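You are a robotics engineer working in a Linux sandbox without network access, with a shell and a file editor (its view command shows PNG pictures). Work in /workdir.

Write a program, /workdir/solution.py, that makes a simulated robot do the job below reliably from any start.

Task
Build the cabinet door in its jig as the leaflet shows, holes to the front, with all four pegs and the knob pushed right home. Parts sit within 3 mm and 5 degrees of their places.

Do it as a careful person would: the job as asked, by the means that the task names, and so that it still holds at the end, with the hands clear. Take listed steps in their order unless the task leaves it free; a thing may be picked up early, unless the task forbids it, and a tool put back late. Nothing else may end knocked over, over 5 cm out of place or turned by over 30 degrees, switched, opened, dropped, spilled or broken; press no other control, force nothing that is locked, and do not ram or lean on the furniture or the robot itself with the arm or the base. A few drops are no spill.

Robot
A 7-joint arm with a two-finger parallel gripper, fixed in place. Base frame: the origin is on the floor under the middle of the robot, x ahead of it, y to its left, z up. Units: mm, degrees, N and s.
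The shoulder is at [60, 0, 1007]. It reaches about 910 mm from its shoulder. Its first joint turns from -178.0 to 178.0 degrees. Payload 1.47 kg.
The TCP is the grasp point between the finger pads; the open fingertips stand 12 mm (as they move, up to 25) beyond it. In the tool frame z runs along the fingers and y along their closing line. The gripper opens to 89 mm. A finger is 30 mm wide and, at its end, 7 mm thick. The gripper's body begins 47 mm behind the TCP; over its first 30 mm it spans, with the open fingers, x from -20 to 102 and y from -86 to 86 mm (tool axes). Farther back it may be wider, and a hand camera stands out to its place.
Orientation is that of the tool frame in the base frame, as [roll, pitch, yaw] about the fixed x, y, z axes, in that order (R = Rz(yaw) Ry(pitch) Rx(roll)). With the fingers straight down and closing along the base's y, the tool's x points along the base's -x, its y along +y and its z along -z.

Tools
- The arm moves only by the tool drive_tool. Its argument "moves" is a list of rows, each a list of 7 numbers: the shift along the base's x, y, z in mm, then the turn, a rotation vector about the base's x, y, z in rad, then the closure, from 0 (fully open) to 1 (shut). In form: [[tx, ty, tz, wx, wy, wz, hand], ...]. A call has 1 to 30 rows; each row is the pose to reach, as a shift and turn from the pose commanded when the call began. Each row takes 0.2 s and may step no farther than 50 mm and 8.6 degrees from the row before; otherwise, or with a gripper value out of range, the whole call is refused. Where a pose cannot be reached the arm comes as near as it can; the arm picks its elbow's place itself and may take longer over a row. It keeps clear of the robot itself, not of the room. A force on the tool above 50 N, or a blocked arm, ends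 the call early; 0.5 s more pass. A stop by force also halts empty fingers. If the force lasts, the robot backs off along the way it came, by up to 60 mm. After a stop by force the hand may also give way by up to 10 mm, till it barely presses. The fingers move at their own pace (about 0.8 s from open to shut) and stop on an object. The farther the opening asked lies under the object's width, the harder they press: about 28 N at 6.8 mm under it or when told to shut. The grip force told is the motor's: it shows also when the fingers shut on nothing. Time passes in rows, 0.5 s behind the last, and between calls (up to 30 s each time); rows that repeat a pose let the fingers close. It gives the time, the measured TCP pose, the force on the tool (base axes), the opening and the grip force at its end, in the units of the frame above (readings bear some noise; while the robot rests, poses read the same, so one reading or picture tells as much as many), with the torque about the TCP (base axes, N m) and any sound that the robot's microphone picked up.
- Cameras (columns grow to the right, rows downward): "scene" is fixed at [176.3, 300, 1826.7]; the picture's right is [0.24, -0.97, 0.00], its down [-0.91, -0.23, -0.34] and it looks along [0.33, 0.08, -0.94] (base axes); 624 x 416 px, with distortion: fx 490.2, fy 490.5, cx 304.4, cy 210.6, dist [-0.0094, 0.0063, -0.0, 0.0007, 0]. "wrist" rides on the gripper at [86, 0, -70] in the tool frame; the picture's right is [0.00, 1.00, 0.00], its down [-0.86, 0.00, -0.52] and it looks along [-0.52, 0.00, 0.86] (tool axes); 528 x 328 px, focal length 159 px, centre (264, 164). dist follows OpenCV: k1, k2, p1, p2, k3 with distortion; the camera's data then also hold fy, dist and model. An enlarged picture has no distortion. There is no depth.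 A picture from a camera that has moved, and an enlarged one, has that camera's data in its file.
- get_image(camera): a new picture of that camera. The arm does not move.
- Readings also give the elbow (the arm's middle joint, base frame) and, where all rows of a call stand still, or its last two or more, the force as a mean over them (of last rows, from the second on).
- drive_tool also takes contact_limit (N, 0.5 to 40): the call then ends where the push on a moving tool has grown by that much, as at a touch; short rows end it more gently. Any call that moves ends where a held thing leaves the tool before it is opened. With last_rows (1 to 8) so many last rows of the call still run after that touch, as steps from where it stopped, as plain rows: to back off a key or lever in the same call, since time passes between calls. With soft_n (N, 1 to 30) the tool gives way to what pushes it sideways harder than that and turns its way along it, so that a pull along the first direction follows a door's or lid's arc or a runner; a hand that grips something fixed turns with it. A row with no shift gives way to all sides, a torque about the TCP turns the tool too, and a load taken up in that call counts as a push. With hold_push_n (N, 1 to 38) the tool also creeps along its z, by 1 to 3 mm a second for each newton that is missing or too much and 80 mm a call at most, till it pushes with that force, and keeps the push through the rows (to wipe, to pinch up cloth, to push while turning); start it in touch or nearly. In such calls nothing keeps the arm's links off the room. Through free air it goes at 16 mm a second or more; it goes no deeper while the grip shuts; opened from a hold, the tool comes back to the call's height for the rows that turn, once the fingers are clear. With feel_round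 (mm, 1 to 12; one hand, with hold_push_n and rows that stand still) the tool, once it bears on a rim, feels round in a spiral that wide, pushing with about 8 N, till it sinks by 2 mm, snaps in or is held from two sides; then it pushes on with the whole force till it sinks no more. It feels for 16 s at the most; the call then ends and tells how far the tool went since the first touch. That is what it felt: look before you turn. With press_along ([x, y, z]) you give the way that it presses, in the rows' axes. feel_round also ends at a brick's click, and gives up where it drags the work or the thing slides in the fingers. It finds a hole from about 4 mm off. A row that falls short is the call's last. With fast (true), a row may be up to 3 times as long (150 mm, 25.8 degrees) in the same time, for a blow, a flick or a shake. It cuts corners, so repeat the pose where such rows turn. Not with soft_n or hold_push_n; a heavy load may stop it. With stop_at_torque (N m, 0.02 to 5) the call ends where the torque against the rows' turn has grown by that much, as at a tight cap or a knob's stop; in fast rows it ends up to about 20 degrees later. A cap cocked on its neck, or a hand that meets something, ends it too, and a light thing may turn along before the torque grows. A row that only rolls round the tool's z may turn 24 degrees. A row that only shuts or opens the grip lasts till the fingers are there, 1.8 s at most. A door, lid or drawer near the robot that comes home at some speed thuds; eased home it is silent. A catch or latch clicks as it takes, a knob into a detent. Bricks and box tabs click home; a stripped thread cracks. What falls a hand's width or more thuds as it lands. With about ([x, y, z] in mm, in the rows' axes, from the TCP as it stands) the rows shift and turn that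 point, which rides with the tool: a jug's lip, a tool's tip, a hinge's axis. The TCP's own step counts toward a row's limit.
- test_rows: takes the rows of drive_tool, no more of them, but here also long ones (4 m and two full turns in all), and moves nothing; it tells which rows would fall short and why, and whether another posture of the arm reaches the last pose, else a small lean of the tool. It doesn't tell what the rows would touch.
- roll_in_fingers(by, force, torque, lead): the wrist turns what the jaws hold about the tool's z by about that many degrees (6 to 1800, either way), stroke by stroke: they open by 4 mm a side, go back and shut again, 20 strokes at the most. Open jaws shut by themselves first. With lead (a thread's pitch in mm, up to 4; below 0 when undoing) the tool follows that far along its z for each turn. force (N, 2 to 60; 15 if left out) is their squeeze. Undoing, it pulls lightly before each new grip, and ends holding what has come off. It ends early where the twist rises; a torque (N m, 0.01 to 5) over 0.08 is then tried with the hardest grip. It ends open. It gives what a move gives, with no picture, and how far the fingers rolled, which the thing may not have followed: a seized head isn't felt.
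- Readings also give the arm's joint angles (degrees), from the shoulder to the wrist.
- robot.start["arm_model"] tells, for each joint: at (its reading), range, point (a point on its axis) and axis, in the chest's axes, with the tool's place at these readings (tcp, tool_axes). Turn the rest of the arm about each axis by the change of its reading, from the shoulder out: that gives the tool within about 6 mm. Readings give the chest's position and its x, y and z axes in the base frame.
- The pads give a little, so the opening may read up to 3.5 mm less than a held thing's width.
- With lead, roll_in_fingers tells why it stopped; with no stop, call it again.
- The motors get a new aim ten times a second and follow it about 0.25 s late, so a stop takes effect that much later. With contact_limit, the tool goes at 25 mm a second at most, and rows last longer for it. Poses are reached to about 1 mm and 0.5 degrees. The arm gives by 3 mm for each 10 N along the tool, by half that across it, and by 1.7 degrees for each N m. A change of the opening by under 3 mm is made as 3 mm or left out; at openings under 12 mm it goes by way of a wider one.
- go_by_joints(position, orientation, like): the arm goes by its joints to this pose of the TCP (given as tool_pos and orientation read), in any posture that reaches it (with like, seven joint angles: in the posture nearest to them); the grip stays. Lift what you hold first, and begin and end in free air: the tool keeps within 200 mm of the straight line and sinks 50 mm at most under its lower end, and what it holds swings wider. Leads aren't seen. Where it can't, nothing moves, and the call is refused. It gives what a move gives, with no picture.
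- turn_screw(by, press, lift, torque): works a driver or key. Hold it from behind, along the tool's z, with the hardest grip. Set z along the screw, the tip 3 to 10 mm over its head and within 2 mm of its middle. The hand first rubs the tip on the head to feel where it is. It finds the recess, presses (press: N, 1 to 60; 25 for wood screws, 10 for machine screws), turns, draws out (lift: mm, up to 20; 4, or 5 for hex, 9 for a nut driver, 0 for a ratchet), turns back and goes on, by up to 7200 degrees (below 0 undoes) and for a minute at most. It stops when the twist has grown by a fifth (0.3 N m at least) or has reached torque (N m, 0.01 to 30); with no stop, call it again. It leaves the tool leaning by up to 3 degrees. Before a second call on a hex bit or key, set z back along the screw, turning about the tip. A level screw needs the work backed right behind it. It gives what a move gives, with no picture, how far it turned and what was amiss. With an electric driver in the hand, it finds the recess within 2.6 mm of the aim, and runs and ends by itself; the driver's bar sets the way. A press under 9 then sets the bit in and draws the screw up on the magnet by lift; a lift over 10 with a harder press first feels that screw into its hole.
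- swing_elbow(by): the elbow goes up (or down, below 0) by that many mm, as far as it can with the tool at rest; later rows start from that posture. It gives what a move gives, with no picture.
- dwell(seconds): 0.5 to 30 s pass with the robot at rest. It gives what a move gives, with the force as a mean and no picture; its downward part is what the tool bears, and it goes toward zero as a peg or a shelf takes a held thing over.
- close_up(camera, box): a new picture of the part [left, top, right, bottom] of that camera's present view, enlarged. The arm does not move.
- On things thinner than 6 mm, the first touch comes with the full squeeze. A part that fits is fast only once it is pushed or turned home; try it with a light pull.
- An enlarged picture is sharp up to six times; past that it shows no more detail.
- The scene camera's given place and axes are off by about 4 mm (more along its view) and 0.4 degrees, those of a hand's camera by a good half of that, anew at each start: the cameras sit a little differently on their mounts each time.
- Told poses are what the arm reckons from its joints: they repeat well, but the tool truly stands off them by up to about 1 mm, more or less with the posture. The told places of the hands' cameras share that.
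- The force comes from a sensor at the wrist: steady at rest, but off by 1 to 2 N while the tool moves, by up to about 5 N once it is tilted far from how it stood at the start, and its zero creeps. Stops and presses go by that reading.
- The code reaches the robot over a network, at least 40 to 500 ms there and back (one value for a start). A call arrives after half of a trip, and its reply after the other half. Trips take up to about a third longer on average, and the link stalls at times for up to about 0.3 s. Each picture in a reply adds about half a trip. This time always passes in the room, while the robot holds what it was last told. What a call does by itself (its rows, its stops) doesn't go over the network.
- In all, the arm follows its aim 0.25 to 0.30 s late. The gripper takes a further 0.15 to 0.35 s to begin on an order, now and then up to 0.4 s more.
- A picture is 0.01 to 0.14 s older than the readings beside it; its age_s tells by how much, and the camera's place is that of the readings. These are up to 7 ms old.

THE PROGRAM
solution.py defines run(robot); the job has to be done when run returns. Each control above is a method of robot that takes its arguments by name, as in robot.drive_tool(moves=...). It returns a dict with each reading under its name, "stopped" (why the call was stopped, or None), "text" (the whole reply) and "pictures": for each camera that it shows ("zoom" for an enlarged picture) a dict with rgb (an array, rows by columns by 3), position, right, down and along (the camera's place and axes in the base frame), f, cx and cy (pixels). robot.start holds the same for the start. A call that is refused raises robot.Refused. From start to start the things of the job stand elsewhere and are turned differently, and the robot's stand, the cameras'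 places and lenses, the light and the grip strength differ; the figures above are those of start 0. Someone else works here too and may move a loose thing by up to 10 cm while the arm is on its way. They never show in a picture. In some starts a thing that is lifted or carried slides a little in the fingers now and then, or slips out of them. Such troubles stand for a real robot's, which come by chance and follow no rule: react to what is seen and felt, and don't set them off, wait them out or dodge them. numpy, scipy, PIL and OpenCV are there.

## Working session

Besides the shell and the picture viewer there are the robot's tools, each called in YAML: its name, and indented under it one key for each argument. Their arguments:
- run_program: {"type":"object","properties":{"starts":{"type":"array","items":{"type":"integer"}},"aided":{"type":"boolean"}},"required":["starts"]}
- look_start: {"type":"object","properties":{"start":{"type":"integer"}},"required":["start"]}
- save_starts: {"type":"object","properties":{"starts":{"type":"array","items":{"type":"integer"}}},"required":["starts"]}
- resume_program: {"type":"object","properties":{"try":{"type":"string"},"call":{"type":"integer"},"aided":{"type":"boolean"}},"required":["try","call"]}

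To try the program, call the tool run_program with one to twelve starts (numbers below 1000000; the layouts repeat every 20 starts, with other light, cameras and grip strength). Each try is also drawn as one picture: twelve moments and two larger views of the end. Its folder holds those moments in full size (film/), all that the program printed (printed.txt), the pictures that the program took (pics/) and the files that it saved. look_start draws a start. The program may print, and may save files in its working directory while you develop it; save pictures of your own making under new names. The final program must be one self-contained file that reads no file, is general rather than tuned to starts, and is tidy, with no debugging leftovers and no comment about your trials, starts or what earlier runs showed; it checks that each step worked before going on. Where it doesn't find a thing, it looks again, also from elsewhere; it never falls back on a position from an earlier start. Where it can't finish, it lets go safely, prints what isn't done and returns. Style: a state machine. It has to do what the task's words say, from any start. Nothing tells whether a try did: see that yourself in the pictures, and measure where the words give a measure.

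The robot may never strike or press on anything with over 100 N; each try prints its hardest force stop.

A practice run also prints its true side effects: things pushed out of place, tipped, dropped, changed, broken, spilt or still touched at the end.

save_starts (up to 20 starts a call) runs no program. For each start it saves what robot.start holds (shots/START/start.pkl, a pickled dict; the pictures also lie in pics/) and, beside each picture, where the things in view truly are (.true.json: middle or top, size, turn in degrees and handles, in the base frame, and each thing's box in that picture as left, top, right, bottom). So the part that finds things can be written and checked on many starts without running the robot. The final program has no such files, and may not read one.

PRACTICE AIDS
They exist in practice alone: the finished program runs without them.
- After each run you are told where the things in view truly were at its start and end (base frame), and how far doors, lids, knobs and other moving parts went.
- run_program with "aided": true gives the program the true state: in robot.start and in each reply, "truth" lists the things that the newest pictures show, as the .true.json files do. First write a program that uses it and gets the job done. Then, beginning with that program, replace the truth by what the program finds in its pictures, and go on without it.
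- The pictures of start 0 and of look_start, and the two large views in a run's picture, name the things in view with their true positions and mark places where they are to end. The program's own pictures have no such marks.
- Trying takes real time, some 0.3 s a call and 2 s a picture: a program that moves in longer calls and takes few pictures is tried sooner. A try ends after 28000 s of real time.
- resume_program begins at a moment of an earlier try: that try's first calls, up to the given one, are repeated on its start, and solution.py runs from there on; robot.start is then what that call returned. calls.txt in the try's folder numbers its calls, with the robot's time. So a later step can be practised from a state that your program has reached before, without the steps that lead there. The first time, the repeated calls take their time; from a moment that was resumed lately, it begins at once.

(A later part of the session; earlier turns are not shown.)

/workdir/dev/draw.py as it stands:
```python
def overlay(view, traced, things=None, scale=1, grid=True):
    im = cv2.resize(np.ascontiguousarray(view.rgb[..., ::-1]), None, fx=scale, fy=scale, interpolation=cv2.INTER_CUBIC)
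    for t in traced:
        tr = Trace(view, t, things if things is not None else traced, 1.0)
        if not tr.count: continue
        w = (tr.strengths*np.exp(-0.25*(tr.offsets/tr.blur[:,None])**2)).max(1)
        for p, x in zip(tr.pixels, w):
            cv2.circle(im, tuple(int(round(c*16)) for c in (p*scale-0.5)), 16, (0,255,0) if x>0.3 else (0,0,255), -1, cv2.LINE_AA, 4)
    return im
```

```bash
cd /workdir && ls && cat mk.sh && wc -l src/*.py && awk 'length>120' src/*.py
```

```text
data
dev
mk.sh
pics
runs
shots
solution.py
src
start0
tools
v
#!/bin/sh
# ./mk.sh dev [extra files] -> traced build; ./mk.sh -> final build
cd /workdir
if [ "$1" = dev ]; then shift; cat src/*.py dev/draw.py dev/trace.py "$@" > solution.py; else cat src/*.py > solution.py; fi
python3 -m py_compile solution.py && rm -rf __pycache__
    83 src/10_geom.py
   151 src/20_solids.py
    81 src/25_kit.py
   215 src/30_fit.py
   170 src/32_spot.py
    51 src/35_hand.py
   144 src/37_leaflet.py
    97 src/40_kin.py
   264 src/50_arm.py
   193 src/60_bench.py
   396 src/65_plan.py
   490 src/70_build.py
  2335 total
```

```bash
cd /workdir && cat src/70_build.py
```

```text
# ---------------------------------------------------------------------------
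# The job, as a state machine: each state returns the next one
# ---------------------------------------------------------------------------

# The hand's poses on the jig for measuring it; and for looking over the bench, with the x of each picture's middle.
CLOSE_STATIONS = [shift(120, -50, 170) @ downward(180, -25), shift(0, -20, 150) @ downward(180),
                  shift(-60, 0, 170) @ downward(-90)]
FRONT_STATION = shift(0, -140, 200) @ downward(0, 25)
TOURS = [[(shift(40, -120, 310) @ downward(180, -25), (60, -230, 350)),
          (shift(0, 20, 320) @ downward(180), (-150, 150)),
          (shift(-120, -230, 255) @ downward(-50, 20), (-230, 60)),
          (shift(300, -230, 255) @ downward(50, 20), (0, 320))],
         [(shift(-330, -60, 280) @ downward(90), (-330, -100)),
          (shift(-100, 60, 320) @ downward(-120), (-200, 100)),
          (shift(200, 40, 320) @ downward(150), (100, 400)),
          (shift(60, -150, 290) @ downward(90), (-60, 200)),
          (shift(440, -130, 270) @ downward(120), (250, 500))]]


class Builder:
    ROUNDS = 20     # how often one step may be taken up anew
    SEARCHES = 5    # how often in a row the bench may be searched in vain
    # For each look at a fitted part: how proud a peg may then stand, and the force of the press that else follows.
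    CHECKS = [(0.7, 22), (1.3, 32), (2.0, 32), (2.5, 0)]
    # Where a part is tried in its opening: how far along the jig and how far across it.
    TRIES = [(0, 0), (0, 1.4), (0, -1.4), (1.5, 0), (-1.5, 0), (3, 0), (-3, 0)]
    SAG = 0.4       # how far the arm sinks as it starts to push a plug
    SWINGS = [0, 0, 3, -3, 6, -6]   # how a panel may hang askew unseen, for each attempt

    def __init__(self, robot):
        self.arm = Arm(robot)
        self.eyes = Eyes(robot, self.arm)
        self.steps = leaflet()
        self.bench = self.step = self.planner = self.plan = None
        self.rounds = self.searches = 0
        self.checks = []    # those that are left for a part that has been let go in its berth

    def run(self):
        state = self.find_jig
        while state:
            try:
                state = state()
            except Trouble as trouble:
                print(f'{state.__name__}: {trouble}')
                self.rounds += 1
                remedy = self.trace_slip if isinstance(trouble, Slip) else self.recover
                state = remedy if self.rounds < self.ROUNDS else self.give_up

    # -- Finding things --

    def find_jig(self):
        """Look for the jig where the scene camera looks, then beside that."""
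        scene, self.bench = self.eyes.whole['scene'].pose, None
        bearing = heading(scene[:3, 3] + scene[:3, 2] * (BENCH_TOP - scene[2, 3]) / scene[2, 2])
        aside = (0, -40, 40, -80, 80)[self.rounds % 5]
        area = patch(turn(Z, bearing + aside - 90) @ shift(0, 560, BENCH_TOP), span(1100), span(700))
        unknown = Thing(area.shape, shift(z=270) @ area.pose)
        self.arm.travel(area.pose @ shift(0, -20, 330) @ downward(180, -20), [unknown])
        view = self.eyes.look('wrist', apply(area.pose, box_corners(span(1100), span(700), [0])))
        view.learn_grey()
        if not (jig := find_level([view], JIG, area, [])):
            raise Trouble('the jig was not found')
        self.bench = Bench(jig, self.steps)
        return self.calibrate

    def calibrate(self):
        """Measure the jig, and with it how the wrist camera sits."""
        jig, views = self.bench.jig, []
        for station in CLOSE_STATIONS:
            self.stand_at(station)
            views += [self.look_over('wrist', span(170, x), [-40, 45], [0, 80]) for x in (-85, 85)]
        doubts = {jig: doubt([3, 3, 0], [0, 0, 0.6]), views[0].mount: doubt([2, 2, 3], 0.3)}
        if measure(views, [jig], [], doubts, 10).support < 0.4:
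            raise Trouble('the jig could not be measured')
        self.bench = Bench(jig, self.steps)
        return self.choose

    def look_around(self):
        """Look over the bench from several sides, and from others if that was in vain."""
        bench, views = self.bench, []
        for station, middles in TOURS[self.searches % len(TOURS)]:
            self.stand_at(shift(self.searches // 2 * 70) @ station)
            self.arm.set_gap(FULL_GAP)
            here = [self.look_over('wrist', span(360, x), [-215, 100]) for x in middles]
            if not views and not self.searches:
                here[0].learn_grey()
            mount = copy.copy(here[0].mount)    # the arm errs a little, in each posture in its own way
            for view in here:
                view.mount = mount
            views += here
        self.searches += 1
        if not bench.find_fixtures(views):
            raise Trouble('the racks were not found')
        above = [self.look_over('scene', span(360, x), [-215, 100]) for x in (-170, 150)]
        above[0].learn_grey()
        measure(above, bench.things(), bench.things(), {above[0].mount: doubt([3, 3, 6], 0.35)}, 22)
        bench.take_stock(views + above, self.plan and self.plan.part)
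        return self.choose

    # -- One step of the leaflet --

    def choose(self):
        step = next((step for step in self.steps if not step.part), None)
        if not step:
            return self.inspect
        if step is not self.step:
            self.step, self.rounds, self.searches = step, 0, 0
        self.rounds += 1
        self.planner, self.plan = Planner(self.arm, self.bench, step), None
        if self.rounds >= self.ROUNDS:
            return self.give_up
        if self.bench.stock(step.kind):
            return self.approach
        return self.look_around if self.searches < self.SEARCHES else self.give_up

    def approach(self):
        """Hover before a part and make sure of where it lies, which may change the plan."""
        self.plan, measured = self.planner.plan(), []
        while True:
            part = self.plan.part
            if self.arm.gap > self.plan.gap + 3:
                self.arm.narrow(self.plan.gap, self.bench.obstacles())
            self.go(self.plan.hover)
            if measured.count(part) == 2:
                break
            if not self.bench.confirm([self.eyes.look('wrist', part.corners, 12)], part):
                return self.look_around
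            measured.append(part)
            self.plan, self.searches = self.planner.plan(), 0
            distance, angle = apart(self.arm.aim, self.plan.hover)
            if self.plan.part is part and distance < 25 and angle < 16:
                break
        return getattr(self, self.plan.means)

    def drag(self):
        """Slide a part to where the fingers have room to take it."""
        arm, plan = self.arm, self.plan
        if self.touch_down():
            arm.drive(shift(z=-5) @ arm.aim)
            arm.drive(shift(*(plan.berth.pose() - plan.start)[:3, 3]) @ arm.aim, pace=5, limit=20)
            plan.part.pose = plan.berth.pose()
        arm.drive(shift(z=10) @ arm.aim @ shift(z=-30))
        return self.look_around if plan.part.shape in HOLLOWS else self.choose

    def lever(self):
        """Push a flat panel against a wall by its edge; if it lay there already, raise that edge till it stands."""
        arm, plan, berth = self.arm, self.plan, self.plan.berth
        pivot, flush = berth.host.pose, np.less(apart(plan.start, berth.pose()), [berth.mouth, 6]).all()
        if not self.touch_down() or (arm.aim - plan.pick)[2, 3] > 1:
            raise Trouble('the fingers did not find the bench beside the panel')
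        arm.drive(shift(z=1.2 if flush else 2.5) @ arm.aim)
        idle = arm.force
        arm.drive(berth.pose(-14) @ inv(plan.start) @ arm.aim, limit=6)
        tool, plan.part.pose = arm.aim, berth.pose()
        for angle in [0, 0, *range(0, 91, 6)] if flush else []:
            push = (idle - arm.force) @ (pivot @ turn(X, -angle))[:3, 1]
            tool = shift(*np.clip(1 - push / 8, -1, 1) * berth.inward) @ tool
            arm.drive(levering(tool, pivot, angle))
            plan.part.pose = pivot @ turn(X, -angle) @ berth.seat
        arm.drive(shift(*8 * (Z if flush else -berth.inward)) @ arm.aim, pace=1)
        arm.drive(shift(z=30) @ arm.aim)
        return self.choose

    def grasp(self):
        arm, plan = self.arm, self.plan
        arm.set_gap(plan.gap)
        arm.drive(plan.hover)
        touched = not arm.drive(plan.pick, limit=8)
        if touched and apart(arm.aim, plan.pick)[0] > 4:
            raise Trouble('the fingers met something')
        if not touched and hand_at(shift(z=-3) @ plan.pick, plan.gap).clearance(self.bench.obstacles(plan.part), 0) < 0:
            touched = not arm.drive(shift(z=-6) @ plan.pick, pace=1, limit=4)   # feel for what the part lies on
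            if not touched:
                arm.drive(plan.pick)
        if touched:
            arm.drive(shift(z=0.7 + fingertip(plan.grip.width) - fingertip(plan.gap)) @ arm.aim)
        arm.set_gap(0)
        arm.held, arm.in_hand = plan.part, inv(arm.aim) @ plan.start
        if plan.grip.skew:
            arm.drive(self.planner.room_to_tip(plan), limit=15)
        if not (-3.8 < arm.gap - plan.grip.width < 2.5 and arm.drive(shift(z=35) @ arm.aim, limit=38)):
            arm.held = None
            raise Trouble(f'the {self.step.name} does not come up in the fingers as it should')
        return self.carry

    def carry(self):
        """Bring the part before its berth, and see how it has kept its place in the fingers."""
        for stop in self.planner.stops(self.plan.berth):
            if np.greater(apart(self.arm.aim, stop), [45, 20]).any():
                with contextlib.suppress(NoWay):
                    self.go(stop)
        self.go(self.plan.berth.porch @ inv(self.arm.in_hand))
        self.sight_held()
        return self.fit

    def fit(self):
        """Line the part up and put it in; if it does not go in, draw it back and measure it anew."""
        arm, berth = self.arm, self.plan.berth
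        plug = berth.final and self.step.kind.plug
        for attempt in range(5 if plug else 6 if arm.held.shape is PANEL else 2):
            self.align()
            if self.push(attempt) if plug else self.lower(attempt):
                return self.release
            back = berth.mouth + STAND_OFF + 10 - berth.proud(arm.held)
            arm.drive(shift(*(-back * berth.inward)) @ arm.aim, limit=25)
            arm.drive(shift(*(berth.nominal[:3, :3] @ berth.lead)) @ arm.aim, limit=6)
            arm.rest()
            self.sight_held()
        raise Trouble(f'the {self.step.name} does not go in')

    def release(self):
        arm, part, berth = self.arm, self.plan.part, self.plan.berth
        gap = self.planner.opening(part, berth.pose(max(berth.proud(part), 0) + 3), arm.grip)
        arm.held, part.pose, self.checks = None, berth.pose(), self.CHECKS * berth.final
        arm.set_gap(gap or arm.gap + 8)
        arm.drive(arm.aim @ shift(z=-HOVER), 15)
        if berth.final:
            return self.check
        self.bench.let_settle(part)
        return self.look_around if self.planner.failed else self.choose

    def check(self):
        """See that the part is right home, and press it if it is not."""
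        part, berth = self.plan.part, self.plan.berth
        tolerance, force = self.checks[0]
        there = self.sight_seated() or self.feel_seated()
        silent = part.shape is KNOB and force and not self.arm.snapped
        self.step.done = there and berth.proud(part) < {PEG: tolerance, PANEL: 4}.get(part.shape, 2.2) and not silent
        if there and force and not self.step.done:
            del self.checks[0]
            self.press(force)
            return self.check
        self.checks = []
        if there and not (self.step.done or self.step.kind.plug):
            raise Trouble(f'the {self.step.name} does not go right home')
        self.bench.loose.remove(part)
        if not there:
            raise Trouble(f'the {self.step.name} is not in its place')
        self.step.part, part.pose = part, self.bench.jig.pose @ self.step.seat
        return self.choose

    # -- The ends --

    def inspect(self):
        """Draw the hand away, and see that the door stands true in its jig."""
        jig, door = self.bench.jig, joined(self.bench.door, self.bench.jig.pose)
        self.stand_at(FRONT_STATION)
        views = [self.look_over('wrist', span(170, x), [-40, 10], [0, 240]) for x in (-85, 85)]
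        doubts = {door: doubt(0.7, [0.7, 0.1, 0.1], shift(z=50)), views[0].mount: doubt(0.7, 0.2)}
        share = measure(views, [door, jig], [door, jig], doubts, 10).share
        off = np.abs(door.corners - apply(jig.pose, door.shape.corners)).max()
        left = [f'the {step.name} is not right home' for step in self.steps if not step.done]
        left += ['the door does not stand true in its jig'] * bool(share < SEEN or off > 3)
        print('Not done: ' + '; '.join(left) if left else 'The door is built.')

    def trace_slip(self):
        """Find out where a part is that has left the fingers: in its berth, or else somewhere on the bench."""
        berth = self.plan.berth
        self.back_off()
        self.checks = self.CHECKS * bool(berth.final and berth.holds(self.plan.part) and self.feel_seated())
        return self.check if self.checks else self.look_around

    def recover(self):
        """Get clear after a trouble, and go on from what is then seen."""
        arm, plan = self.arm, self.plan
        if not self.step:
            return self.find_jig
        if plan:
            plan.grip.cost += 5
        self.back_off()
        if self.checks:
            return self.check
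        if arm.held and (plan := self.planner.plan_anew(plan.berth)):
            self.plan, arm.in_hand = plan, inv(plan.grip.pose)
            return self.carry
        self.let_go()
        return self.look_around

    def give_up(self):
        print('Not done:', ', '.join(step.name for step in self.steps if not step.done) or 'the last look at the door')
        for means in (self.back_off, self.let_go, lambda: self.stand_at(TOURS[0][0][0])) if self.step else ():
            with contextlib.suppress(Trouble):
                means()

    # -- Means --

    def go(self, pose):
        self.arm.travel(pose, self.bench.obstacles(but=self.arm.held))

    def stand_at(self, station):
        """Go to a pose on the jig, or as near to it as the arm reaches with ease and the things leave room."""
        pose = self.bench.jig.pose @ station
        for _ in range(12):
            if hand_at(pose, FULL_GAP).clearance(self.bench.obstacles(), 20) < 20:
                pose = shift(z=20) @ pose
            elif not any(strain < 45 for strain, _ in self.arm.kinematics.postures(pose)):
                pose = shift(*(25 * np.sign(450 - np.linalg.norm(pose[:2, 3])) * unit(pose[:2, 3]))) @ pose
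            else:
                break
        self.go(pose)

    def look_over(self, camera, x, y, z=(0,)):
        return self.eyes.look(camera, apply(self.bench.jig.pose, box_corners(x, y, z)))

    def touch_down(self):
        """Lower the fingertips where the plan says; tell whether they came to bear on something."""
        arm, plan = self.arm, self.plan
        arm.set_gap(plan.gap)
        arm.drive(plan.hover)
        arm.drive(shift(z=10) @ plan.pick, limit=6)
        return not arm.drive(shift(z=-20) @ plan.pick, pace=2, limit=4)

    def back_off(self):
        """Draw the hand back from what it touches, with what it holds."""
        arm = self.arm
        if not arm.held and arm.closure == 1:
            arm.set_gap(arm.gap + 13)
        if arm.clearance(arm.aim, self.bench.obstacles(but=arm.held), arm.ROOM) < arm.ROOM:
            way = arm.aim[:3, 2]
            if arm.held:
                berth = self.plan.berth
                way = berth.inward if berth.holds(arm.held, 2 * STAND_OFF) else -Z
            with contextlib.suppress(Trouble):
                arm.drive(shift(*(-50 * way)) @ arm.aim, limit=25)

    def let_go(self):
        """Lower what is in the hand onto a free place of the bench, however it sits in the fingers."""
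        arm, bench, part = self.arm, self.bench, self.arm.held
        if not part:
            return
        for _, berth in self.planner.spare_places(part, turned_like(inv(bench.jig.pose) @ part.pose))[:8]:
            with contextlib.suppress(Trouble):
                self.go(berth.pose(50) @ inv(arm.in_hand))
                break
        with contextlib.suppress(Trouble):
            arm.drive(shift(z=BENCH_TOP - 20 - part.corners[:, 2].min()) @ arm.aim, limit=5)
        arm.held = None
        bench.let_settle(part)
        self.back_off()

    def sight(self, part, sure, unsure, strays, more_views=()):
        """Measure a part together with the host of its berth; return the share of its edges that was found.

        It is sought where it should be, with little and with much doubt, then from stray (trust, pose, doubt)."""
        bench, berth, expected = self.bench, self.plan.berth, part.pose
        depths = apply(inv(berth.host.pose), part.corners) @ berth.way
        views = [self.eyes.look('scene', part.corners, 35), self.eyes.look('wrist', part.corners, 20), *more_views]
        if np.ptp(depths) > 100:
            views.append(self.eyes.look('wrist', part.corners[depths > depths.max() - 10], 30))
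        scene, things = views[0], [thing for thing in bench.things(but=part)
                                   if thing not in bench.door and thing.shape is not berth.host.shape] + [berth.host]
        prior, sideways = berth.nominal, 0.9
        if self.arm.held and self.step.kind.plug and berth.holds(part, 2 * STAND_OFF):
            prior, sideways = berth.host.pose, 0.2      # so near the hole, the fingers hide its sides

        def attempt(trust, pose, spread, reach):
            part.pose, berth.host.pose, scene.mount = pose, prior, copy.copy(self.eyes.mounts['scene'])
            doubts = {part: spread, berth.host: doubt([sideways, 0.5, 0.6], [0.6, 0.05, 0.1], shift(z=60)),
                      scene.mount: doubt(1.2, 0.1, inv(scene.pose) @ pose)}
            share = measure(views, [part, berth.host], [part, *things], doubts, reach).share
            return trust * share, share, part.pose, berth.host.pose

        far = 10 + part.shape.radius / 15
        results = [attempt(1.05 + 1.6 / part.shape.radius, expected, sure, 5), attempt(1, expected, unsure, far)]
        if strays and (max(map(first, results)) < 0.68 or part.shape is PANEL):
            swarm = Swarm(views, part.shape, things)
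            results += [attempt(*stray, far / 2) for stray in strays(swarm)]
            results = [(odds * (0.3 + swarm.colour(pose[None], swarm.inner)[0, 0]), share, pose, host)
                       for odds, share, pose, host in results]
        _, share, part.pose, berth.host.pose = max(results, key=first)
        return share

    def sight_held(self, slid=True):
        """Measure the part in the hand, which may have `slid` or swung in the fingers; tell how far it did."""
        arm, part = self.arm, self.arm.held
        expected, pads = part.pose, inv(arm.in_hand) @ shift(z=15)

        def strays(swarm):
            steps = 14 * CHANCE.normal(size=(2, 3000, 3))
            sunk = [expected @ pads @ shift(*(-far * arm.pose[2, :3] * (X + Z))) for far in (7, 17, 27, 37)]
            swung = sunk[0] @ nudges(steps[0] * (X + Z), steps[1] * Y) @ inv(pads)
            plumb = doubt(0.5 + 3.5 * np.abs(expected[2, :3]), [0.3, 1, 0.3], shift(*pads[:3, 3]))
            return ([(1.03, pose @ inv(pads), plumb) for pose in sunk]
                    + [(0.9, pose, unsure / 2) for pose in swarm.climb(swung, False, arm.pose[:3, 1])[:4]])

        sure = doubt(0.35, 0.25, pads)
        unsure = doubt([4, 0.5, 4], [0.3, 3, 0.3], pads) if slid else sure
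        share = self.sight(part, sure, unsure, strays if slid and not self.step.kind.plug else None)
        if share < (0.22 if part.shape is KNOB else 0.33):
            part.pose = expected
            raise Trouble(f'the {self.step.name} is not seen in the fingers')
        arm.in_hand = inv(arm.pose) @ part.pose
        return np.abs(part.corners - apply(expected, part.shape.corners)).max()

    def sight_seated(self):
        """Measure the part that has been put into its berth; tell whether it is there."""
        part, berth = self.plan.part, self.plan.berth
        along, mouth = np.abs(berth.way), shift(*(part.shape.high * berth.way / 2))
        unsure = doubt(0.5 + 4 * along, min(3, 50 / part.shape.radius) * (1.1 - along), mouth)
        views = []
        if self.step.kind.plug:     # from straight ahead, a plug that sags looks like one that stands proud
            views.append(self.eyes.look('wrist', part.corners, 20))
            with contextlib.suppress(Trouble):
                self.arm.drive(shift(*-70 * np.sign(berth.seat[0, 3]) * berth.nominal[:3, 0]) @ self.arm.aim, limit=6)
        outs = [(0.82, berth.pose(out), unsure / 2) for out in (0, 6, 12, 18)]
        share = self.sight(part, doubt(0.4 + 1.5 * along, 0.3), unsure, lambda _: outs, views)
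        if part.shape is PANEL and 4 <= berth.proud(part) < 12:     # the edges of its bevelled top look alike
            return self.feel_seated()
        return share > (0.56 if part.shape is PEG else 0.4) and berth.proud(part) > -3

    def align(self):
        """Line the part up before its opening. A panel is seen edge-on, which tells little in front of other wood."""
        arm, berth = self.arm, self.plan.berth
        for _ in range(3):
            left = arm.aim
            if berth.final and self.planner.placing_cost(arm.held, arm.grip, berth) == np.inf:
                raise Trouble(f'the {self.step.name} has slid too far in the fingers')
            arrived = arm.drive(berth.pose(berth.mouth + STAND_OFF) @ inv(arm.in_hand), limit=6)
            if not arrived:
                arm.drive(left, limit=15)
            arm.rest()
            if self.sight_held(arm.held.shape is not PANEL) < 1.2 and arrived:
                break

    def lower(self, attempt):
        """Lower the part into its berth, trying a little to each side where it meets a rim; tell whether it is in."""
        arm, part, berth = self.arm, self.plan.part, self.plan.berth
        short = min(self.planner.shortfall(part, arm.grip, berth), (0.7 if berth.early else 0.25) * berth.mouth)
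        swing = shift(z=part.shape.high[2]) @ turn(Y, self.SWINGS[attempt]) @ shift(z=-part.shape.high[2])
        seated = berth.pose(short or (-3 if berth.mouth else -0.5)) @ swing @ inv(arm.in_hand)
        for x, y in self.TRIES:
            goal = shift(*(berth.nominal[:3, :2] @ [x, y])) @ seated
            arm.drive(shift(z=(arm.aim - goal)[2, 3]) @ goal, limit=6)
            arm.drive(goal, pace=1.5, limit=5)
            if berth.proud(part) < short + (5 if berth.mouth else 9):
                return True
            arm.drive(shift(z=4) @ arm.aim)
            arm.rest()
        return berth.proud(part) < short + berth.mouth / 4

    def push(self, attempt):
        """Push the plug in the hand into its hole; tell whether it went in."""
        arm, part, berth = self.arm, self.plan.part, self.plan.berth
        aside = shift(*(0.7 * berth.nominal[:3, [0, 2]] @ self.TRIES[attempt] + self.SAG * Z))
        arm.drive(aside @ berth.pose(berth.mouth + STAND_OFF) @ inv(arm.in_hand), limit=6)
        idle = arm.force
        arm.drive(aside @ berth.pose(-3) @ inv(arm.in_hand), limit=6)
        if berth.proud(part) + berth.give > berth.mouth - 6:
            arm.shove(berth.inward, 10 + 2 * attempt, berth.proud(part) + berth.give, idle)
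        if berth.proud(part) + 0.8 * berth.give > berth.mouth - 4:
            return False
        arm.shove(berth.inward, 19, berth.proud(part) + berth.give + 3, idle)
        return True

    @contextlib.contextmanager
    def fingertips(self, out):
        """Set the shut fingers `out` mm before the head of the part in the berth, and take them away afterward."""
        arm, berth, kind = self.arm, self.plan.berth, self.step.kind
        heads = yawed([kind.head.pose], 1 if kind.plug else 4)
        head = min(heads, key=lambda head: self.planner.strain(berth.pose(out) @ head @ shift(z=-HOVER / 2)))
        tip = apply(head, [-15 * kind.plug, 0, fingertip(0)])
        aside = apply(self.plan.part.pose, tip) - apply(berth.pose(), tip)
        before = shift(*aside) @ berth.pose(out) @ head
        arm.narrow(0, self.bench.obstacles())
        self.go(before @ shift(z=-HOVER / 2))
        arm.drive(before, limit=6)
        yield
        arm.drive(before, 5)
        arm.drive(before @ shift(z=-HOVER / 2), 15)
        arm.set_gap(30)

    def feel_seated(self):
        """Feel for the part in its berth; tell whether it is there."""
        arm, part, berth = self.arm, self.plan.part, self.plan.berth
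        part.pose = berth.pose()
        with self.fingertips(22):
            start = arm.pose
            touched = not arm.drive(shift(*(31 * berth.inward)) @ arm.aim, pace=2, limit=3.5)
            part.pose = berth.pose(23 + berth.give / 5 - (arm.pose - start)[:3, 3] @ berth.inward)
        return touched

    def press(self, force):
        """Press the part in the berth home."""
        berth = self.plan.berth
        with self.fingertips(8):
            self.arm.shove(berth.inward, force, berth.proud(self.plan.part) + berth.give + 15, self.arm.force)


def run(robot):
    Builder(robot).run()
```

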